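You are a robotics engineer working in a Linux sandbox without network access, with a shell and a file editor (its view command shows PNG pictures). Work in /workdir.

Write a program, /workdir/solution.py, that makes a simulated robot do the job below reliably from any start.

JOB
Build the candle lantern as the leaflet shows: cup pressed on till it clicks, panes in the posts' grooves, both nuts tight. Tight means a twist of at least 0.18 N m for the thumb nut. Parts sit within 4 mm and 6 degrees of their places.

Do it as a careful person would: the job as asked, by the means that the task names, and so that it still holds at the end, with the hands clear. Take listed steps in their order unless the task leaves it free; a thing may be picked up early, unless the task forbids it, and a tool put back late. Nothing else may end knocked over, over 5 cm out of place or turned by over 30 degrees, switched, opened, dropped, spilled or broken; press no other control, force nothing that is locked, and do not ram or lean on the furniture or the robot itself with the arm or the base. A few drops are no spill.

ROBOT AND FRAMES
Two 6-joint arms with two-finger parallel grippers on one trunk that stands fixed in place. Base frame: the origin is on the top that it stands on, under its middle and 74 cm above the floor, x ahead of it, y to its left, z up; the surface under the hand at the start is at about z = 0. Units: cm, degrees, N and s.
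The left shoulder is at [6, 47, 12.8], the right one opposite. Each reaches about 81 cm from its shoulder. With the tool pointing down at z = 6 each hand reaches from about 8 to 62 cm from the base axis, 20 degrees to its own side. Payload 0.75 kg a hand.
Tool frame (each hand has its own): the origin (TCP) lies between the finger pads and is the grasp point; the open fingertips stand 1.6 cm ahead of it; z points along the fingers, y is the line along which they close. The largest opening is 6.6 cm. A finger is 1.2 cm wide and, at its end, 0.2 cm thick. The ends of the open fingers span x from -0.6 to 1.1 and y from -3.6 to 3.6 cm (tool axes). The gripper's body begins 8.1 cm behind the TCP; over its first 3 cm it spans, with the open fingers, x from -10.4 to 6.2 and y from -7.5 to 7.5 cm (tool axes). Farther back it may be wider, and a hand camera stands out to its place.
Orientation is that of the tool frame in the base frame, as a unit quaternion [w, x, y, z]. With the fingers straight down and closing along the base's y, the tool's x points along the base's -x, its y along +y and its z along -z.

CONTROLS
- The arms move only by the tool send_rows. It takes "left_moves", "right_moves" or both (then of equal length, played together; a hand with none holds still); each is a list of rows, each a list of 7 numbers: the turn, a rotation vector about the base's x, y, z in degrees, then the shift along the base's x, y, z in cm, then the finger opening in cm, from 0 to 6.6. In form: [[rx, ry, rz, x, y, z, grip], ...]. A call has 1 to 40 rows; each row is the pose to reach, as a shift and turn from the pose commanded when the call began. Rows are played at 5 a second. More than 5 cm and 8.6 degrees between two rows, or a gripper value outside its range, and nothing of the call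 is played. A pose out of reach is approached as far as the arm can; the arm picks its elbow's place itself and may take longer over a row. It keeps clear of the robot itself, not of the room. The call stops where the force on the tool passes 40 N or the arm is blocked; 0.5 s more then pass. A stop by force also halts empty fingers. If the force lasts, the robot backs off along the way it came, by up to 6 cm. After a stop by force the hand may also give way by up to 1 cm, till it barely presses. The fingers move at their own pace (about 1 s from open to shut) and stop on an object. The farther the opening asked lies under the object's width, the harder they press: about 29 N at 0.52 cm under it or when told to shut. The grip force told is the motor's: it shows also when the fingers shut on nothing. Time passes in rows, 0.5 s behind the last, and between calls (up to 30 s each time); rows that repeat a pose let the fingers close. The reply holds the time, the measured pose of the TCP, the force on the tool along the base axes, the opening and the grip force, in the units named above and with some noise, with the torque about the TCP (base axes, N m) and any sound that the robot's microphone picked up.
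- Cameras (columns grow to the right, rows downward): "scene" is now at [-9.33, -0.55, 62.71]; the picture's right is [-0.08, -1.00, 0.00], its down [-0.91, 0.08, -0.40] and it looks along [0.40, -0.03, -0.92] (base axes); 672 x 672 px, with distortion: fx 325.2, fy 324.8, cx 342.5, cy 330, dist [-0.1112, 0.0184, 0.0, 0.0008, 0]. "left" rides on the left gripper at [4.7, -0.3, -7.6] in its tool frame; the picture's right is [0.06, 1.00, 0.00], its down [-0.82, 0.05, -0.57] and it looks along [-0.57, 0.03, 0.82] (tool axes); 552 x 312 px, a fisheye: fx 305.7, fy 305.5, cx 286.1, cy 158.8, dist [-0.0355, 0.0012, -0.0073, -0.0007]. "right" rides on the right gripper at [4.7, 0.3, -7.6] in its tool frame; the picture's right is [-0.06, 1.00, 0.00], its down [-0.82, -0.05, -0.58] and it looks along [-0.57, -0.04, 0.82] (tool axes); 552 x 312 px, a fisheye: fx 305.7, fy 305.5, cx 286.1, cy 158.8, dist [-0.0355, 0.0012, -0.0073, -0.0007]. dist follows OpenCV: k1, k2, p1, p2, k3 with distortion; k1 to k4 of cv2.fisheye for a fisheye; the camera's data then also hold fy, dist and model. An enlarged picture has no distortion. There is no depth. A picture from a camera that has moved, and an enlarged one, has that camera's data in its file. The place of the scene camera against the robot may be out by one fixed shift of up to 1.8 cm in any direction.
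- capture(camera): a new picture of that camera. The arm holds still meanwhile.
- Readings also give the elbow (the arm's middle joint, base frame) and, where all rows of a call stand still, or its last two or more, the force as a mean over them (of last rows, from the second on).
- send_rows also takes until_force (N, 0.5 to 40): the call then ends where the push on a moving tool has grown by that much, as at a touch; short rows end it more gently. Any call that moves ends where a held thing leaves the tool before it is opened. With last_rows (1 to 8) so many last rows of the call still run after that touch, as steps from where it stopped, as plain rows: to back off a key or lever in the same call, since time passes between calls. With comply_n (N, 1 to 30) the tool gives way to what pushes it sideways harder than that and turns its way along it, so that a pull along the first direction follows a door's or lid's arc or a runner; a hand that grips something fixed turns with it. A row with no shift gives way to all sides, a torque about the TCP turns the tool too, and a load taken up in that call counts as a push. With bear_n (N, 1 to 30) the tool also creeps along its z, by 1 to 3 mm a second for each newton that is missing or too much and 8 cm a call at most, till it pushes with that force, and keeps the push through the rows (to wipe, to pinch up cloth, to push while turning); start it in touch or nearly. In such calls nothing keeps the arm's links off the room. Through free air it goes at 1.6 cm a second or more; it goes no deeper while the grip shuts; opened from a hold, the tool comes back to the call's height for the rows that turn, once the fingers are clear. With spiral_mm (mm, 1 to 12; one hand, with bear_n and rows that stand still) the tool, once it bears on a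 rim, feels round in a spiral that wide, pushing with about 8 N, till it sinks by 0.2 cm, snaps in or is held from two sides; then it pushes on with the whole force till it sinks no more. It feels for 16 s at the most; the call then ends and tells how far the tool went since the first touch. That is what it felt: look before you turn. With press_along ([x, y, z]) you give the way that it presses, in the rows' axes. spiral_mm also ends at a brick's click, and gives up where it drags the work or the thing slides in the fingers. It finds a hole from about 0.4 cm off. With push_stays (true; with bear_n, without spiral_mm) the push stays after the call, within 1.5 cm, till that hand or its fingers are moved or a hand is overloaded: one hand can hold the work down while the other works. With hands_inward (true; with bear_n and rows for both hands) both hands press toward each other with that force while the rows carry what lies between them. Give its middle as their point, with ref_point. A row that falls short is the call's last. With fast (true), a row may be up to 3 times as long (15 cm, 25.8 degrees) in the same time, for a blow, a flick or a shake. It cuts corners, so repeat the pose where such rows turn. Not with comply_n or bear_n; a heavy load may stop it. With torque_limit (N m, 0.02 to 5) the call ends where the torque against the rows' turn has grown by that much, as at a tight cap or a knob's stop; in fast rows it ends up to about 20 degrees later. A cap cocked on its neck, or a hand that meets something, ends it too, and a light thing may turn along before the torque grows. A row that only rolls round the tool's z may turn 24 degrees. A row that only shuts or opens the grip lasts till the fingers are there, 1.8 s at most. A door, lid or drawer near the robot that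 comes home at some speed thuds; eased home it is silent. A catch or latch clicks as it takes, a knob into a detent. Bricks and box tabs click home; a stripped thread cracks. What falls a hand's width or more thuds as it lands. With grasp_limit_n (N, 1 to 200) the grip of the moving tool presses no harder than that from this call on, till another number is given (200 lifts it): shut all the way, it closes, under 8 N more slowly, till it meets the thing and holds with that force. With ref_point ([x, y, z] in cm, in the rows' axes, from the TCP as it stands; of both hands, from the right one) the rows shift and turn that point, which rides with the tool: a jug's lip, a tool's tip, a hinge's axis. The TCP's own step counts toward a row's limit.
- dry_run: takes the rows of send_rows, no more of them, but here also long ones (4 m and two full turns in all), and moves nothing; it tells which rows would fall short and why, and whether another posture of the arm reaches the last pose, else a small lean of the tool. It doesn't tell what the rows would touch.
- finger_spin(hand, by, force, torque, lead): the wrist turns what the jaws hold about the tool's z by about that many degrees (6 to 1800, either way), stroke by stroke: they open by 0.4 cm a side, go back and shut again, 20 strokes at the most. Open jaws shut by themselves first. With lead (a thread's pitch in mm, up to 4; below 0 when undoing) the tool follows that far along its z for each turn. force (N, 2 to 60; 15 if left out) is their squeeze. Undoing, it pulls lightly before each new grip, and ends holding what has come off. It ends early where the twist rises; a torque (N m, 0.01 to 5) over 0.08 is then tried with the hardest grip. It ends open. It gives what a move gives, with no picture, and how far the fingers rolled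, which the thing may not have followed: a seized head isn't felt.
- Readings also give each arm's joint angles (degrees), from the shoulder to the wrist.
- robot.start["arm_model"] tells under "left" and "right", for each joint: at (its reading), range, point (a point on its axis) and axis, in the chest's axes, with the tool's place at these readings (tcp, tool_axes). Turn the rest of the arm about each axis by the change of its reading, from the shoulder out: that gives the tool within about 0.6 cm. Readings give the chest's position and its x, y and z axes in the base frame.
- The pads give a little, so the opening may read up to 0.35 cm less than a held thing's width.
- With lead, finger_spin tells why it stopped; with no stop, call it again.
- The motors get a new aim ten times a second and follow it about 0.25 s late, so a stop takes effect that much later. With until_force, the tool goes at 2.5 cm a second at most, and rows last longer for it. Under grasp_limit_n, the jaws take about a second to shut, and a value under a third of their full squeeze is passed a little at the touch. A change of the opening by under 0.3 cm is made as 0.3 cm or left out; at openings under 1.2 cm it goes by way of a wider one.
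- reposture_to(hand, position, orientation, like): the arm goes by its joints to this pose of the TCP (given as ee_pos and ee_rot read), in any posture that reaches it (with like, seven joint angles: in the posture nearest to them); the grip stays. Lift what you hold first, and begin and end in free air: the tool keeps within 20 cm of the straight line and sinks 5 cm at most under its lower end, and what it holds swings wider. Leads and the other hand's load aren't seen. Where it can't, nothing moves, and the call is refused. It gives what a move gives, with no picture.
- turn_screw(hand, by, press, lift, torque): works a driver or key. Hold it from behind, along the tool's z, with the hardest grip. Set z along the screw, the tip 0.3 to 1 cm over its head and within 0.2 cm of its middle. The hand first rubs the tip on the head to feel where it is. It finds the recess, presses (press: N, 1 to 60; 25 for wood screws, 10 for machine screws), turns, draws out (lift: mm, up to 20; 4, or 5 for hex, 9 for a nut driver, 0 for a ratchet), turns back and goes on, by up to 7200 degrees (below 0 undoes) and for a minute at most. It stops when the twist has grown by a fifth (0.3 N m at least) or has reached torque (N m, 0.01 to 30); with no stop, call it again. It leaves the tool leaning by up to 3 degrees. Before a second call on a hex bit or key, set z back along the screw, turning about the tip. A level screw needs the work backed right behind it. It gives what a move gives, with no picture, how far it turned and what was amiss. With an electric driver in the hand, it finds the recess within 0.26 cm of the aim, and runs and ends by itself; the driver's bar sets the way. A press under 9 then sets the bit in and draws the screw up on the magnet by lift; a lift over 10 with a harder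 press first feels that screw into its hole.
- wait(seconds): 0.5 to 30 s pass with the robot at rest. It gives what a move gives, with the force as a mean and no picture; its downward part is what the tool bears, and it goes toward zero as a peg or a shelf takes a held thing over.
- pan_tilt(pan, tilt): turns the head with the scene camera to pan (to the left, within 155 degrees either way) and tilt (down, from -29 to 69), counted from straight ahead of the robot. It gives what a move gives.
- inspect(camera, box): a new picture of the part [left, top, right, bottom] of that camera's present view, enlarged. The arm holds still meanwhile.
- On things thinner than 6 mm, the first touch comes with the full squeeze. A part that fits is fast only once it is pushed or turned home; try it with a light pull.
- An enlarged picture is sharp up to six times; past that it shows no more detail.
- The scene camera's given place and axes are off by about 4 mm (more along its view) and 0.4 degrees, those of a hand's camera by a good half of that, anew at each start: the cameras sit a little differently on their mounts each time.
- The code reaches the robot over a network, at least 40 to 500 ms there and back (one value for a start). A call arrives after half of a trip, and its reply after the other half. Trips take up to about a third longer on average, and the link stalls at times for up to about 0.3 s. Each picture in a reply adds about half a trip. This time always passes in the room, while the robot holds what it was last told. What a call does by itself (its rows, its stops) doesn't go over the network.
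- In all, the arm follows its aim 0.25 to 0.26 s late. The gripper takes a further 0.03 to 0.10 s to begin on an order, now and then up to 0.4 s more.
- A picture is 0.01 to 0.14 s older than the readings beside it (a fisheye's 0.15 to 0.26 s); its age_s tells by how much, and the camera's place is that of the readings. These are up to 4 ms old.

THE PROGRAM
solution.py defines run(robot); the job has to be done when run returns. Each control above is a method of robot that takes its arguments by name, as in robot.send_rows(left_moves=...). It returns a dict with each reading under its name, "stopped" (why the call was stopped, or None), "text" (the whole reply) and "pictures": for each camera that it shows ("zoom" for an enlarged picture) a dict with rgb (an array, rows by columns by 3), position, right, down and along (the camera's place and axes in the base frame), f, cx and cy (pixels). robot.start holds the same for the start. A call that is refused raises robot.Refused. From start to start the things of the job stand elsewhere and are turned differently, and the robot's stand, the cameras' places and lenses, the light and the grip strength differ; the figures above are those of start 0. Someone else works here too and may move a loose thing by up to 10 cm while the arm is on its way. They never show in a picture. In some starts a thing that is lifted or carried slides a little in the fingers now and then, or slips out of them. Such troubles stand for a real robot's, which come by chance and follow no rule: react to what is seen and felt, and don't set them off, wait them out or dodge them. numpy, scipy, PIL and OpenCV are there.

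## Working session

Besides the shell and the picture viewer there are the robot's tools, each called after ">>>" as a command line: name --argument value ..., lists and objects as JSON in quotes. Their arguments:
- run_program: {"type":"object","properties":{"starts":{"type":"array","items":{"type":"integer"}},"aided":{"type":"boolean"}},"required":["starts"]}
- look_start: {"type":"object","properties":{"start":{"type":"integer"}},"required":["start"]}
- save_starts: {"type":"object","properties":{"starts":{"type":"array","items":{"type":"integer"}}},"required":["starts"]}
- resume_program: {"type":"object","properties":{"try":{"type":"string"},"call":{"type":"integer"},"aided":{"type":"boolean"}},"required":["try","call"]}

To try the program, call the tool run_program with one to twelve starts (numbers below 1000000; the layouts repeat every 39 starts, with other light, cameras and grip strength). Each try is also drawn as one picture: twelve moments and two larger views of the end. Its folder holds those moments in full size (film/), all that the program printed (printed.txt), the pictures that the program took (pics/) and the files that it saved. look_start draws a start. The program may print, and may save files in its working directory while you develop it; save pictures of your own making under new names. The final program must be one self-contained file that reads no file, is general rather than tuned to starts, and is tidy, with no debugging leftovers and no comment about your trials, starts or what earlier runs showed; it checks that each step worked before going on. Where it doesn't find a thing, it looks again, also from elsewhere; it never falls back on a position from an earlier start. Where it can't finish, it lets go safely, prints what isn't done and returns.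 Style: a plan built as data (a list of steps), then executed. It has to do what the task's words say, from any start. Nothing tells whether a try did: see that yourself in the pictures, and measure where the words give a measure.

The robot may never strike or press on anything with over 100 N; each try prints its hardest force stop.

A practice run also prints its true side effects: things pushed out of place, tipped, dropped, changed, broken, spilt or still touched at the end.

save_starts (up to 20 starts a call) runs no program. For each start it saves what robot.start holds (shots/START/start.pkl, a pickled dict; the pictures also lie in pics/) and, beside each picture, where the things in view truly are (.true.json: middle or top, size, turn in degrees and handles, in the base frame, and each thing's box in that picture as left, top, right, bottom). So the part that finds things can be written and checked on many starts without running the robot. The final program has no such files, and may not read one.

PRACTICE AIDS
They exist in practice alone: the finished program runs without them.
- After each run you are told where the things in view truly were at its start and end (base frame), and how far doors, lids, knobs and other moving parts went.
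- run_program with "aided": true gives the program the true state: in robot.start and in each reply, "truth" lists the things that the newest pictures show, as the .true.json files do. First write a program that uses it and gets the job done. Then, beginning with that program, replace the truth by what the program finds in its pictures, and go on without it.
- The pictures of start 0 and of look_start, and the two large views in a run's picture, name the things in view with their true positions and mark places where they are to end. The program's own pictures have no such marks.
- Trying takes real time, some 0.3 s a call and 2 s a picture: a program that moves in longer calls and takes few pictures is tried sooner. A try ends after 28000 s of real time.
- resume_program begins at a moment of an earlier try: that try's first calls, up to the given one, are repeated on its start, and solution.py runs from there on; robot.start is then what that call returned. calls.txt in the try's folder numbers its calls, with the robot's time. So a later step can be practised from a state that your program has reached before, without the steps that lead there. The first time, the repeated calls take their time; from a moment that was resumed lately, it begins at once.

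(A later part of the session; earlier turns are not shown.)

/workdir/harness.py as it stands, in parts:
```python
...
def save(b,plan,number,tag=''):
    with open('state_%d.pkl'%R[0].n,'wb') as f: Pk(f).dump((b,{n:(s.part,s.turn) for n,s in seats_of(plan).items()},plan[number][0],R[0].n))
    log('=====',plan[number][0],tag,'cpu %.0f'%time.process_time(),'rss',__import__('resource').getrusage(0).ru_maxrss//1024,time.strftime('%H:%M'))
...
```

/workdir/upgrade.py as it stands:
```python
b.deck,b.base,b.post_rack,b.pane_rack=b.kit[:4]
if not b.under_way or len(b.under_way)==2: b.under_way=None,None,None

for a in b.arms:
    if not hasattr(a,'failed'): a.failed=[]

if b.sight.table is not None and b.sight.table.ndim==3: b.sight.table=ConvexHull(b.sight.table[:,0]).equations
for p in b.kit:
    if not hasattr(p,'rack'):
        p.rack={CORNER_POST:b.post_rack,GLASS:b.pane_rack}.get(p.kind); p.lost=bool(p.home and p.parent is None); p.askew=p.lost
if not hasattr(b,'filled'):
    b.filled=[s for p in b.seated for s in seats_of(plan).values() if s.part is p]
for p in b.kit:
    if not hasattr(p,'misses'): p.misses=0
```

```bash
cd /workdir && sed -n 1059,1198p solution.py; sed -n 1318,1508p solution.py
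```

```text
class Rig:
    """The robot's controls, with both arms kept track of."""

    def __init__(self, robot):
        self.robot = robot
        self.left, self.right = self.arms = [Arm(robot.start, side) for side in ("left", "right")]
        self.heard = ""
        self.hemmed = False  # whether the robot held the last move back, to keep its arms apart

    def bodies(self):
        return [body for arm in self.arms for body in (arm.hand, *arm.limbs)]

    def note(self, reply):
        for arm in self.arms:
            arm.note(reply)
        self.heard += "".join(line for line in reply["text"].splitlines() if line.startswith("heard"))
        return reply

    def send(self, aims, openings=None, **options):
        """Give the arms their aims ({arm: joint angles}), one a row."""
        moves = {arm.side + "_moves": arm.rows(path, openings) for arm, path in aims.items()}
        reply = self.note(self.robot.send_rows(**moves, **options))
        self.hemmed = "other arm" in reply["text"]
        for arm, path in aims.items():
            arm.aim = path[-1]
            if reply["stopped"] or "out of reach" in reply["text"]:
                arm.aim, arm.way = arm.joints, np.zeros(6)
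        return reply["stopped"]

    def drive(self, paths, stride=3.0, **options):
        """Lead arms together along their paths, at about stride cm a row; gives why they stopped, if they did."""
        paths = spread({arm: [arm.joints, *path] for arm, path in paths.items()}, stride)
        total = max(map(len, paths.values()))
        for first in range(0, total, 28):
            legs = {arm: [arm.joints, *path[first:first + 28]] for arm, path in paths.items()}
            aims = spread({arm: [arm.aim, *arm.aims(leg[1:])] for arm, leg in legs.items()}, 4.1)
            rest = 2 * (first + 28 >= total)
            stopped = self.send({arm: path + path[-1:] * rest for arm, path in aims.items()}, **options)
            if stopped or self.hemmed:
                return stopped or "the other arm"
            for arm, leg in legs.items():
                arm.play.learn(arm.way, leg[-1] - arm.joints, length(leg[-1] - leg[0]))
        return None

    def travel(self, paths, stride=3.0):
        if self.drive(paths, stride):
            raise Trouble("a move was cut short")

    def withdraw(self, arm, path):
        """Take an arm along a short path; close to the other arm, without the lead that would first take it closer."""
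        if self.drive({arm: path}, 0.8) and self.hemmed:
            self.send({arm: [arm.aim + joints - arm.joints for joints in path]})

    def grip(self, arms, opening, **options):
        for arm in arms:
            arm.opening = opening
        self.drive({arm: [arm.joints] for arm in arms}, **options)

    def ease(self, arm):
        """Take the aims to the middle of the joints' play, so that the arm neither pushes nor drifts when shaken."""
        self.drive({arm: [arm.joints]})

    def roll(self, arm, moves, **options):
        """Roll the tool and work the fingers, and leave the other joints be; moves are (turn, opening), one a row."""
        turns, openings = zip(*moves)
        arm.opening = openings[-1]
        return self.send({arm: [arm.aim + turn * np.eye(6)[5] for turn in np.cumsum(turns)]}, openings, **options)

    def push(self, arm, joints, force):
        """From a posture in touch with something, push straight down on it with about a force."""
        lead = arm.linkage.give(joints, -force * Z)
        aim = joints + arm.play.lead((lead * Linkage.STIFFNESS).clip(-1, 1)) + lead
        return self.send({arm: spread({arm: [arm.aim, aim]}, 0.5)[arm] + [aim] * 3})

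    def bear(self, arm, goal, force, stride):
        """Lead the tool straight to goal while it pushes with about a force."""
        path = arm.line(goal)
        if path is None:
            raise Trouble(f"the {arm.side} hand does not reach")
        self.lean(arm, path, force, stride)

    def lean(self, arm, path, force, stride):
        """Lead an arm through postures while its tool pushes with about a force."""
        aims = [aim + arm.linkage.give(joints, force) for aim, joints in zip(arm.aims(path)[1:], path)]
        aims = spread({arm: [arm.aim, *aims]}, stride)[arm] + aims[-1:] * 2
        if any(self.send({arm: aims[first:first + 40]}) for first in range(0, len(aims), 40)):
            raise Trouble("a push was cut short")

    def rub(self, arm, goal, radius, force):
        """Lead the tool twice round a small circle about goal, while it bears down with about a force."""
        circle = ring(radius, 0, sides=12)
        path = [arm.linkage.solve(shifted(goal, shift), 60) for shift in (*circle, *circle[::-1], 0 * Z)]
        if any(joints is None for joints in path):
            raise Trouble(f"the {arm.side} hand does not reach")
        self.lean(arm, path, -force * Z, 1.0)

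    def slide(self, arm, goal, stride=1.5):
        """Take the tool straight to goal."""
        path = arm.line(goal)
        if path is None:
            raise Trouble(f"the {arm.side} hand does not reach")
        self.travel({arm: path}, stride)

    def nudge(self, arm, goal, point, shift):
        """Shift a point of the tool, and take back a part of the tool's turn from goal."""
        at = arm.hand.pose @ pose(point)
        turn = offset(goal, at)[3:]
        roll = (turn @ at[:3, 2]) * at[:3, 2]
        turn = turn * (length(turn - roll) > 0.5) + roll * (length(turn - roll) <= 0.5) * (length(roll) > 0.12)
        self.slide(arm, moved(at, np.r_[shift, 0.6 * turn]) @ pose(-np.asarray(point)))

    def settle(self, arm, goal, point=(0, 0, 0), within=0.08, tries=6):
        """Correct until a point of the tool is where it belongs at goal."""
        for _ in range(tries):
            miss = apply(goal, point) - apply(arm.hand.pose, point)
            if length(miss * [1, 1, 0.4]) < within:
                break
            self.nudge(arm, goal, point, miss)

    def creep(self, arm, goal, point=(0, 0, 0), step=0.3, push=7.0, way=-Z):
        """Go along way to goal in small steps, or till the resistance has grown by push; gives the way left."""
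        free, bands, stalls, touched = [], arm.play.bands, 0, False
        while True:
            before = apply(arm.hand.pose, point)
            miss = apply(goal, point) - before
            left = miss @ way
            if left < 0.1 or stalls > push / 3 or (touched and free and -arm.force @ way > np.median(free) + push):
                arm.play.bands = bands
                return left
            ahead = np.clip(left, 0.15, step)
            self.nudge(arm, goal, point, (stalls == 0) * 0.8 * (miss - left * way) + ahead * way)
            stalls = 0 if (apply(arm.hand.pose, point) - before) @ way > 0.45 * ahead else stalls + 1
            touched = bool(stalls or (touched and free and -arm.force @ way > np.median(free) + 3))
            if not touched:
                free.append(-arm.force @ way)
                bands = arm.play.bands


# ---------------------------------------------------------------- free space

class Sight:
    """Takes pictures, and corrects the poses of things, hands and cameras by them."""

    GOOD = 0.5  # the least quality of a fit that is believed

    def __init__(self, rig, things):
        self.rig, self.things = rig, things
        pictures = rig.robot.start["pictures"]
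        self.lenses = {name: Lens(pictures[name]) for name in ("scene", "left", "right")}
        self.head = Body("scene camera", None, camera_pose(pictures["scene"]))
        self.table = None

    def view(self, arm=None, points=None):
        """A picture from an arm's camera, or else the scene camera; enlarged around points where they are given."""
        name, camera = (arm.side, arm.camera) if arm else ("scene", self.head)
        if points is None:
            picture = self.rig.robot.capture(camera=name)["pictures"][name]
        else:
            lens = self.lenses[name]
            pixels = lens.project(apply(inv(camera.pose), points))
            low, high = pixels.min(0), pixels.max(0)
            side = int(np.clip((high - low).max() + 24, lens.size.max() / 6, lens.size.min()))
            corner = np.clip((low + high - side) / 2, 0, lens.size - side).astype(int)
            box = [*corner.tolist(), *(corner + side).tolist()]
            picture = self.rig.robot.inspect(camera=name, box=box)["pictures"]["zoom"]
        if arm:
            arm.stand(arm.linkage.sharpen(arm.joints, camera_pose(picture) @ inv(arm.mount)))
        return View(picture, camera, () if arm else self.rig.bodies())

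    def turn_head(self, pan, tilt):
        self.rig.note(self.rig.robot.pan_tilt(pan=pan, tilt=tilt))
        self.head.pose = camera_pose(self.rig.robot.capture(camera="scene")["pictures"]["scene"])

    def screens(self):
        return [thing for thing in self.things if thing.name != "mast"]

    def measure(self, arm, views, bodies, loose, least=GOOD, rest=0.0):
        """Fit bodies to the views, with the arm's hand loose too.

        A fit that is poorer than least for the first body, or than rest for the others, changes nothing and gives None.
        """
        if arm:
            loose = [Loose(arm.hand, doubt=arm.linkage.expect(arm.joints)), *loose]
        fit = Fit(views, bodies, loose, self.screens()).search()
        if fit.quality(bodies[0]) < least or fit.quality(*bodies[1:]) < rest:
            for item in loose:
                item.undo()
            return None
        if arm:
            root = loose[0].root
            arm.linkage.learn(arm.joints, arm.hand.pose, root @ fit.doubt[:6, :6] @ root.T)
            arm.stand(arm.joints)
        return fit

    def likeliest(self, views, bodies, places, loosen):
        """Of some poses that the first body may have on its parent, take the one that fits best; gives its quality."""
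        part, ranked = bodies[0], []
        for part.local in places:
            ranked.append((Fit(views, bodies, [loosen()], self.screens()).search(600, 2).quality(), part.local))
        quality, part.local = max(ranked, key=lambda item: item[0])
        return quality

    def find_fingers(self, arm, views):
        """Correct the place of a hand's camera by where it sees the open fingers."""
        fingers = Body("fingers", finger_outline(), parent=arm.hand)
        arm.camera.local = arm.mount
        return Fit(views, [fingers], [Loose(arm.camera, 0.2, 0.25)]).search().quality()

    def find_table(self, view):
        """Note the table's outline, and the leaflet that stands on it."""
        rims = [view.on_level(patch, 0)[:, :2] for patch in view.patches(view.tint("grey", self.things))]
        rims[1:] = [rim for rim in rims[1:] if np.all(np.abs(np.median(rim, 0) - (40, 0)) < (32, 62))]
        if not rims:
            raise Trouble("the table is not to be seen")
        self.table = ConvexHull(np.vstack(rims)).equations
        for sheet in view.patches(view.tint("white", self.things))[:1]:
            corners = sheet[np.argmax(sheet @ np.transpose(CORNERS), 0)]
            site = least_squares(lambda site: (view.project(apply(flat(*site), LEAFLET)) - corners).ravel(),
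                                 (60, 10, 0), loss="soft_l1").x
            self.things.append(Body("leaflet", leaflet_shape(), flat(*site)))

    def over_table(self, places, margin=0.0):
        return np.all(places[..., :2] @ self.table[:, :2].T + self.table[:, 2] < -margin, -1)

    def in_reach(self, places):
        return np.any([length((places - arm.linkage.shoulder)[..., :2]) < 72 for arm in self.rig.arms], 0)

    def guesses(self, view, bodies, lean, count=14):
        """Poses at which a part, at a lean and with its load, fills a patch of its colour that is not accounted for."""
        kind, covered = bodies[0].kind, view.cover(self.things)
        patches = [(kind.shape.filling, kind.tint)]
        if stock := [body for body in bodies[1:] if body.rack]:
            points = np.vstack([apply(body.local, body.shape.filling[:32]) for body in stock])
            patches.append((points[points[:, 2] > 7], stock[0].kind.tint))
        patches = [(points, np.where(covered, 0.3, view.tint(tint, self.things))) for points, tint in patches]
        free = patches[0][1] == 1
        period, stance = 360 if lean % 180 else kind.period, kind.resting(rot(lean * X))
        yaws = [0] if period == 15 else np.arange(-period / 2, period / 2, 15 if lean else 6)
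        cloud = apply(stance, kind.shape.cloud)[:, :2]
        middle, half = (cloud.max(0) + cloud.min(0)) / 2, np.ptp(cloud, axis=0) / 2
        step = np.clip(half.max() / 6, 0.5, 2.0) * (0.5 if kind is STRAP else 1)
        places = np.mgrid[-12:72:step, -70:70:step, 0:1].reshape(3, -1).T
        places = places[view.shows(places) & self.over_table(places, 2.0) & self.in_reach(places)]
        rim = oblong(*half + 0.9, 0.8, *middle)
        rim = np.concatenate(np.linspace(rim, np.roll(rim, 1, 0), 6, endpoint=False))
        found = []
        for yaw in yaws:
            turned, outer = flat(0, 0, yaw) @ stance, apply(flat(0, 0, yaw), rim)
            likely = places[view.read(free, places[:, None] + apply(turned, kind.shape.filling[:6])).sum(1) > 1]
            in_front = 0.1 + ((likely - view.camera.place)[:, :2] @ outer[:, :2].T < 0)
            fills = [view.read(layer, likely[:, None] + apply(turned, points)).mean(1) for points, layer in patches]
            scores = np.mean(fills, 0) - np.sum(view.read(free, likely[:, None] + outer) * in_front, 1) / in_front.sum(1)
            found += [(scores[k], *likely[k, :2], yaw) for k in np.argsort(-scores)[:300] if scores[k] > 0.45]
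        frames, standing = [], [thing for thing in self.things if isinstance(thing, Part)]
        for score, x, y, yaw in sorted(found, reverse=True):
            frame = flat(x, y, yaw)
            if any(length((x, y) - other[:2, 3]) < 2.2 and abs(wrap(yaw - yaw_of(other), period)) < 15 + lean / 9
                   for _, other in frames):
                continue
            if (self.over_table(apply(frame, oblong(*half, 0, *middle))).all()
                    and all(gap(kind.shape, frame @ stance, thing.shape, thing.pose) > -1.0 for thing in standing)):
                frames.append((score, frame))
                if len(frames) == count:
                    break
        return [(score, frame @ stance) for score, frame in frames]

    def find(self, arm, view, bodies, leans):
        """Look in a view for a part and what rides on it; a small one is made sure of in an enlarged picture."""
        part, before, found = bodies[0], bodies[0].pose, []
        for lean in leans:
            ranked = []
            for score, frame in self.guesses(view, bodies, lean):
                turns = 0 if lean else round((yaw_of(before) - yaw_of(frame)) / part.kind.period)
                part.pose = frame @ flat(0, 0, turns * part.kind.period)
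                quality = Fit([view], bodies, [on_table(part, 0.8, 3 + lean / 15)], self.screens()).search(800, 2).quality()
                if quality > 0.42:
                    ranked.append((quality + score / 2, part.pose))
                if quality > 0.8:
                    break
            for _, part.pose in sorted(ranked, key=lambda item: -item[0])[:4 if lean % 180 else 2]:
                if part.kind.stock:
                    pitch = part.kind.stock[1][1][:3, 3] - part.kind.stock[0][1][:3, 3]
                    places = [part.pose @ pose(slots * pitch) for slots in (0, -1, 1, -2, 2)]
                    self.likeliest([view], bodies, places, lambda: on_table(part, 0.4, 1.5))
                if part.kind in LARGE:
                    return True
                close = self.view(arm, outline_points(bodies))
                quality = Fit([close], bodies, [on_table(part, 0.4, 1.5 + lean / 15)], self.screens()).search().quality()
                if quality > self.GOOD:
                    found.append((quality, part.pose))
                if quality > 0.8:
                    break
        part.pose = max(found, key=lambda item: item[0], default=(0, before))[1]
        return bool(found)

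    def still_there(self, view, bodies):
        """Whether a view bears out a part where it stood, or hides it."""
        loose = on_table(bodies[0], 0.3, 1.0)
        fit = Fit([view], bodies, [loose], self.screens()).search(500, 2)
        shown = np.mean(view.shows(outline_points(bodies), set(self.screens()) - set(bodies)))
        if shown < 0.5 or length(loose.strain()) < 1:
            loose.undo()
        return shown < 0.5 or fit.quality() > 0.45

    def find_head(self, anchors):
        """Correct the scene camera's height and lean by how the large things stand on the table."""
        views = [self.view(None, outline_points([anchor])) for anchor in anchors]
        for _ in range(3):
            loose = [Loose(self.head, (0, 0, 0.8), (0.5, 0.5, 0)), *[on_table(anchor, 1, 1) for anchor in anchors]]
            fit = Fit(views, anchors, loose, self.screens()).refine((6, 4, 3, 2, 1.5, 1))
        return fit.quality()

    def find_grooves(self, view, post):
        """Of a post's four ways round, take the one whose grooves the picture shows; gives whether that is news."""
        first, shown = post.local, []
        for turn in range(0, 360, 90):
            post.local = first @ flat(0, 0, turn)
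            fit = Fit([view], [post], [Loose(post, 0.05, 0.5)], self.screens()).refine((2, 1.5, 1))
            shown.append(fit.support[post] - 0.35 * fit.seen[post])
        post.local = first @ flat(0, 0, 90 * np.argmax(shown))
        return np.argmax(shown) > 0

    def find_top(self, view, nut):
        """Of a nut's two ways up, take the one that a picture from close by shows; gives whether that is news."""
        upright, over = nut.local, nut.local @ pose(nut.kind.height * Z, rot(180 * X))
        quality = self.likeliest([view], [nut], [upright, over], lambda: Loose(nut, 0.3, 0))
        nut.local = over if nut.fallen() and quality > self.GOOD else upright
        return nut.fallen()


# ---------------------------------------------------------------- finding a part that has fallen
```

```bash
cd /workdir && grep -nE "stopp|cut|left the|leaves|slip" runs/095_start222/calls.txt | cut -c1-220 | head -40; wc -l runs/095_start222/calls.txt; cat t60.py
```

```text
1121 runs/095_start222/calls.txt
from dev import *
from PIL import Image
import os
cv2.setNumThreads(1)
def L(d): return sorted([f for f in os.listdir(d) if f.endswith('png')],key=lambda f:int(f.split('_')[0]))
def pic(d,f):
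    p=json.load(open(d+'/'+f[:-3]+'json')); p['rgb']=np.array(Image.open(d+'/'+f).convert('RGB')); return p
def view(d,f):
    p=pic(d,f); return View(p,Body('c',None,camera_pose(p)))
```

```bash
cd /workdir && cat harness.py; cat sol_inj.py | head -60; cat sol_map.py | head -30; sed -n 1515,1617p solution.py
```

```text
"""dev only: logging, checkpoints, truth"""
from dev import *
import dev,os,traceback
LOG=open('log.txt','w') if not os.getcwd().rstrip('/').endswith('workdir') else sys.stdout
LIMIT=[2000,6]; TROUBLES=[]
class Abort(BaseException): pass
class Counted:
    def __init__(s,robot,n=0): s.__dict__.update(r=robot,n=n,truth=None,last=None,t=0,pic=None)
    def __getattr__(s,k):
        a=getattr(s.r,k)
        if k in('start','Refused'): return a
        def f(**kw):
            if s.n>=LIMIT[0] or (len(TROUBLES)>=LIMIT[1] and len(set(TROUBLES[-LIMIT[1]:]))==1): log('ABORT'); raise Abort()
            s.__dict__['n']+=1; r=a(**kw); s.__dict__['last']=r
            if r.get('truth'):
                s.__dict__['truth']=r['truth']
                if k in('capture','inspect'): print(json.dumps([s.n,[(t['name'],t['centre'],t['yaw'],t['tilt'],t['foot_top_z']) for t in r['truth']]]),file=open('truth.txt','a'))
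            if 't' in r: s.__dict__['t']=r['t']
            if 'left_grip_width' in r: print(s.n,r['t'],k,len(kw.get('left_moves') or kw.get('right_moves') or []),*[x for a in('left','right') if a+'_moves' in kw for x in(a[0],r[a+'_ee_pos'],r[a+'_grip_width'],r[a+'_grip_force'],r[a+'_ft_force'],r[a+'_moment'],kw[a+'_moves'][-1][-1])],int(time.time()),file=open('raw.txt','a'))
            if r.get('stopped'): log('STOPPED',r['stopped'])
            extra=[l for l in r['text'].split('\n') if not l.startswith(('stops so far','t:','left_','right_','chest','head pan','left joints allow','right joints allow','taken','truth'))] if k not in('capture','inspect') else []
            if extra: log('EXTRA',extra,[k for k in r if not k.startswith(('left_','right_','chest','head')) and k not in('t','text','pictures','stopped','truth')])
            return r
        return f
R=[None]; LAST={}
def log(*a):
    print('[%d %.0fs]'%((R[0].n,R[0].t) if R[0] else (0,0)),*a,file=LOG,flush=True)
dev.log=log
def fmt(T): return '(%.2f %.2f %.2f y%.1f l%.1f)'%(*T[:3,3],yaw_of(T),lean_of(T))
_measure=Sight.measure
def measure(self,arm,views,bodies,loose,*a,**k):
    t=time.process_time(); h0=arm.hand.pose if arm else None; fits=[]
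    _undo=Loose.undo; shots=[]
    def draw():
        if not shots: shots.append([overlay(v,bodies,self.screens()) for v in views])
    def undo(s): draw(); _undo(s)
    _q=Fit.quality
    def q(s,*b): fits[:]=[s]; return _q(s,*b)
    Loose.undo=undo; Fit.quality=q
    try: f=_measure(self,arm,views,bodies,loose,*a,**k)
    finally: Loose.undo=_undo; Fit.quality=_q
    draw(); os.makedirs('ov',exist_ok=True); mont(shots[0],len(views),'ov/%04d.jpg'%R[0].n)
    log('look',arm.side[0] if arm else '-','OK' if f else 'FAIL',' '.join('%s %.2f/%d'%(b.name[:6],fits[0].quality(b),fits[0].seen[b]) for b in bodies[:4]),'| hand',offset(arm.hand.pose,h0) if arm else '',
        *['| %s %s'%(l.body.name,offset(l.frame(),(l.first if l.body.parent is None else l.body.parent.pose@l.first)@l.pivot)) for l in loose[:2]],'%.1fs'%(time.process_time()-t))
    return f
Sight.measure=measure
def wrap_robot(robot,n=0): R[0]=Counted(robot,n); return R[0]
KINDS={k.name:k for k in list(globals().values()) if isinstance(k,Kind)}
class Pk(pickle.Pickler):
    def persistent_id(s,o):
        if isinstance(o,Kind): return ('kind',o.name)
        if isinstance(o,Counted): return ('robot','')
        if isinstance(o,Shape):
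            for k in KINDS.values():
                if k.shape is o: return ('shape',k.name)
        if isinstance(o,Seat): return ('seat',o.name)
def seats_of(plan):
    out={}
    for step in plan:
        for a in step[2:]:
            for s in a if isinstance(a,list) else [a]:
                if isinstance(s,Seat): out[s.name]=s
    return out
def save(b,plan,number,tag=''):
    with open('state_%d.pkl'%R[0].n,'wb') as f: Pk(f).dump((b,{n:(s.part,s.turn) for n,s in seats_of(plan).items()},plan[number][0],R[0].n))
    log('=====',plan[number][0],tag,'cpu %.0f'%time.process_time(),'rss',__import__('resource').getrusage(0).ru_maxrss//1024,time.strftime('%H:%M'))
def load(robot,path):
    plan=make_plan(); seats=seats_of(plan); c=wrap_robot(robot) if robot else None
    class Up(pickle.Unpickler):
        def persistent_load(s,p): return {'kind':lambda:KINDS[p[1]],'shape':lambda:KINDS[p[1]].shape,'robot':lambda:c,'seat':lambda:seats[p[1]]}[p[0]]()
    b,st,name,n=Up(open('/workdir/runs/'+path,'rb')).load()
    for k,(part,turn) in st.items(): seats[k].part,seats[k].turn=part,turn
    if robot:
        c.__dict__['n']=n
        for a in b.arms:
            if a.side+'_ee_pos' in robot.start: assert np.abs(a.linkage.read(robot.start,a.side)-a.joints).max()<1,'wrong call'
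    if os.path.exists('/workdir/upgrade.py'): exec(open('/workdir/upgrade.py').read(),{**globals(),'b':b,'plan':plan})
    return b,plan,[s[0] for s in plan].index(name)
def show_truth(*names):
    for t in R[0].truth or []:
        if any(n in t['name'] for n in names): log('   truth',t['name'],t['centre'],t['yaw'],t['tilt'],t['foot_top_z'])
_nudge=Rig.nudge
VERBOSE=[0]
def nudge(self,arm,goal,point,shift):
    b=apply(arm.hand.pose,point); _nudge(self,arm,goal,point,shift); a=apply(arm.hand.pose,point)
    if VERBOSE[0]: log('   nudge',shift,'gone',a-b,'miss',apply(goal,point)-a,offset(goal,arm.hand.pose)[3:],'F',arm.force)
Rig.nudge=nudge
def _print(*a): log('PRINT',*a); print(*a); TROUBLES.append(str(a))
dev.print=_print
def main(robot,path=None,until=None,strict=False,at=None):
    if path:
        b,plan,first=load(robot,path)
        if at: first=[s[0] for s in plan].index(at)
    else: b,plan,first=Builder(wrap_robot(robot)),make_plan(),0
    number,setbacks=first,0
    while number<len(plan):
        step=plan[number]
        save(b,plan,number)
        LAST.update(seats=seats_of(plan),plan=plan)
        if until and step[0].startswith(until): LAST['until']=1; return b
        if step[0]=='press the cup on' and not setbacks:
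            for p in b.parts(): log('   map',p.name,fmt(p.pose))
        try: ok=carry_out(b,step,*([1] if strict else []))
        except Setback as e:
            _print('SETBACK',e); setbacks+=1; ok=setbacks<5
            if ok: number=[s[1] for s in plan].index(Builder.install); continue
        except Abort: print('aborted:',step[0]); return b
        except Exception: log(traceback.format_exc()); raise
        if not ok:
            if not strict: carry_out(b,("let go",Builder.give_up),1)
            print('not done:',step[0]); return b
        number+=1
    log('BUILT'); print('built in %.0f s'%R[0].t); return b
NAMES={'lantern base':BASE,'beeswax candle':CANDLE,'corner post':CORNER_POST,'glass pane':GLASS,'top frame':TOP_FRAME,'copper hood':HOOD,'strap handle':STRAP,'candle cup':CUP,'thumb nut':NUT}
import sys; sys.path.insert(0,'/workdir')
def run(robot):
    import harness as H
    H.cv2.setNumThreads(1); H.LIMIT[:]=1750,9
    b,plan,first=H.load(robot,'082_start168/state_791.pkl')
    n=max(b.parts(H.NUT),key=lambda n:n.place[0])
    # believe the upright nut to be upside down: righting it turns it over
    n.local=n.local@H.pose(1.6*H.Z,H.rot(180*H.X)); G=H.Sight.measure
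    H.Sight.measure=lambda s,arm,views,bodies,loose,least=0.5,rest=0.0: G(s,arm,views,bodies,loose,0.2,rest)
    b.stand_up(n); H.Sight.measure=G; n.lost=True
    H.log('TURNED OVER; believed',H.fmt(n.pose)); H.show_truth('nut'); H.save(b,plan,first)
    for step in plan[first:first+2]:
        print(step[0],H.carry_out(b,step)); H.show_truth('nut')
import sys; sys.path.insert(0,'/workdir')
def run(robot):
    import harness as H
    H.cv2.setNumThreads(1); H.LIMIT[:]=1750,5
    b=H.main(robot,until='press the cup')
    for p in b.parts(H.NUT,H.CUP,H.STRAP): print(p.name,p.place[:2].round(1),end='; ')
    print('missing',[p.name for p in b.missing()])
class Hunt:
    """Finds a part, however it lies: random poses are bred till they fill the patches of its colour in some views."""

    def __init__(self, sight, views, part):
        self.sight, self.views, self.part, self.random = sight, views, part, np.random.default_rng(0)
        shape, self.middle = part.shape, part.shape.bounds[0]
        self.hull = np.vstack(shape.corners) - self.middle
        self.filling = shape.filling[:24] - self.middle
        sizes = length(shape.edges[:, 3:6] - shape.edges[:, :3]) * shape.edges[:, 13]
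        self.edges = shape.edges[np.searchsorted(np.cumsum(sizes) / sizes.sum(), (np.arange(72) + 0.5) / 72)]
        shares = (np.arange(72) * 0.618 % 1)[:, None]
        self.marks = self.edges[:, :3] * shares + self.edges[:, 3:6] * (1 - shares) - self.middle
        self.layers = []
        for view in views:
            covered, tint = view.cover(sight.things, part.shape.clear), view.tint(part.kind.tint, sight.things)
            floor = view.on_level(np.argwhere(np.ones_like(covered))[:, ::-1], 0).reshape(*covered.shape, 3)
            layer = np.where(covered | (tint & ~sight.over_table(floor)), 0.4, tint).astype(np.float32)
            layer[[0, -1]] = layer[:, [0, -1]] = 0.4
            self.layers.append(layer)

    def lowest(self, axes):
        return -(axes[:, 2] @ self.hull.T).min(1)

    def seeds(self, view, layer, count=25000):
        """Middles and axes of likely stances, each with some point on a pixel of the part's colour."""
        random, free = self.random, cv2.erode((layer == 1).astype(np.uint8), np.ones((3, 3), np.uint8))
        pixels = np.argwhere(free)[:, ::-1]
        if len(pixels) < 10:
            return np.zeros((0, 3)), np.zeros((0, 3, 3))
        odd = random.random((3, count)) < [[0.6], [0.3], [0.35]]
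        leans = np.where(odd[0], random.uniform(0, 120, count), random.choice([90, *self.part.kind.leans], count))
        rolls = 90 * random.integers(4, size=count) + odd[1] * random.uniform(-45, 45, count)
        axes = Rotation.from_euler("ZYZ", np.c_[random.uniform(0, 360, count), leans, rolls], degrees=True).as_matrix()
        levers = np.einsum("nij,nj->ni", axes, random.choice(self.filling, count))
        heights = self.lowest(axes) + odd[2] * random.uniform(0, 3, count)
        middles = view.on_level(random.choice(pixels, count), heights + levers[:, 2]) - levers
        near = length((middles - self.part.place)[:, :2]) < 40
        return middles[near], axes[near]

    def fill(self, middles, axes):
        points = middles[:, None] + self.filling @ axes.transpose(0, 2, 1)
        return np.mean([view.read(layer, points).mean(1) for view, layer in zip(self.views, self.layers)], 0)

    def outline(self, middles, axes, blur):
        """How well the edges that face the cameras lie on the pictures' edges."""
        turned, scores = axes.transpose(0, 2, 1), []
        points, ways = middles[:, None] + self.marks @ turned, unit(self.edges[:, 3:6] - self.edges[:, :3]) @ turned
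        for view in self.views:
            sights = view.camera.place - points
            one, other = [np.sum(sights * (self.edges[:, k:k + 3] @ turned), -1) > 0 for k in (6, 9)]
            shown = np.where(self.edges[:, 12] > 0, one != other, one | other)
            scores.append(np.sum(view.edge_scores(*view.normals(points, ways), blur) * shown, 1) / shown.sum(1).clip(1))
        return np.mean(scores, 0)

    def distinct(self, middles, axes, scores, count):
        """The best poses that are unlike each other and do not lie within other things."""
        kept, others = [], [thing for thing in self.sight.things if isinstance(thing, Part)]
        spans = np.einsum("nij,j,nkj->nik", axes, self.part.shape.bounds[1], axes).reshape(-1, 9)
        marks = np.c_[middles, spans / 2]
        for k in np.argsort(-scores)[:1500]:
            if len(kept) < count and np.all(length(marks[kept] - marks[k]) > 1.2):
                points = middles[k] + self.filling @ axes[k].T
                if all(np.mean(thing.shape.distances(apply(inv(thing.pose), points)) < 0) < 0.25 for thing in others):
                    kept.append(k)
        return middles[kept], axes[kept]

    def poses(self):
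        """The few likeliest poses."""
        middles, axes = map(np.concatenate, zip(*map(self.seeds, self.views, self.layers)))
        middles, axes = self.distinct(middles, axes, self.fill(middles, axes), 60)
        for stride, blur in ((1.0, 8), (0.8, 8), (0.6, 8), (0.5, 4), (0.35, 4), (0.25, 4), (0.15, 2)) * bool(len(axes)):
            steps = stride * self.random.standard_normal((len(axes), 40, 6)) * [1, 1, 0.6, 0.1, 0.1, 0.1]
            steps[:, 0] = 0
            middles = (middles[:, None] + steps[..., :3]).reshape(-1, 3)
            axes = Rotation.from_rotvec(steps[..., 3:].reshape(-1, 3)).as_matrix() @ np.repeat(axes, 40, 0)
            middles[:, 2] = np.maximum(middles[:, 2], self.lowest(axes))
            scores = (self.fill(middles, axes) + self.outline(middles, axes, blur)).reshape(-1, 40)
            best = 40 * np.arange(len(scores)) + scores.argmax(1)
            middles, axes = self.distinct(middles[best], axes[best], scores.max(1), 6 if blur == 2 else 40)
        return [pose(middle, turn) @ pose(-self.middle) for middle, turn in zip(middles, axes)]

    def find(self, arm, sighted):
        """Put the part where it fits best, maybe near a pose at which it has been sighted; gives whether it is found."""
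        part, lost_at, ranked = self.part, self.part.pose, []
        for part.pose in sighted + self.poses():
            fit = Fit(self.views, [part], [anyhow(part, 0.5, 4)], self.sight.screens()).search(800, 2)
            fill = self.fill(apply(part.pose, self.middle)[None], part.pose[None, :3, :3])[0]
            ranked.append((fit.quality() + fill, part.pose))
        score, part.pose = max(ranked, key=lambda item: item[0], default=(0, lost_at))
        if score > 1.0:
            rolls = [part.pose @ flat(0, 0, turn) for turn in ((0, 30, -30) if part.kind is CORNER_POST else (0,))]
            self.sight.likeliest(self.views, [part], rolls, lambda: anyhow(part, 0.3, 4))
            if self.sight.measure(arm, self.views, [part], [anyhow(part, 0.4, 3)]):
                return True
        part.pose = lost_at
        return False


# ---------------------------------------------------------------- knowing the table

PARKED = np.array([0.0, -20.0, 80.0, 0.0, 120.0, 0.0])
```

```bash
cd /workdir && python3 - <<'E'
from PIL import Image
d='runs/095_start228/pics/'
fs=['745_zoom.png','747_left.png','748_zoom.png','750_left.png','751_zoom.png','771_scene.png','773_left.png','774_zoom.png','778_scene.png']
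W=Image.new('RGB',(3*560,3*560))
for k,f in enumerate(fs):
    im=Image.open(d+f).convert('RGB'); s=560/max(im.size); im=im.resize((int(im.width*s),int(im.height*s)))
    W.paste(im,((k%3)*560,(k//3)*560))
W.save('/tmp/m228.png')
E
head -3 runs/095_start228/calls.txt; wc -l runs/095_start228/calls.txt; ls runs/095_start228/pics | grep png | sort -n | awk -F_ '$1>=690 && $1<=780' | tr '\n' ' '; grep -nE "capture|inspect" runs/095_start228/calls.txt | sed -n 1,3p
```

```text
1 5.0 s send_rows
2 5.2 s capture
3 5.5 s capture
1186 runs/095_start228/calls.txt
690_right.png 691_zoom.png 696_right.png 697_zoom.png 702_right.png 703_zoom.png 725_right.png 726_zoom.png 731_zoom.png 733_left.png 736_left.png 744_left.png 745_zoom.png 747_left.png 748_zoom.png 750_left.png 751_zoom.png 771_scene.png 773_left.png 774_zoom.png 778_scene.png 779_scene.png 2:2 5.2 s capture
3:3 5.5 s capture
5:5 6.8 s capture
```

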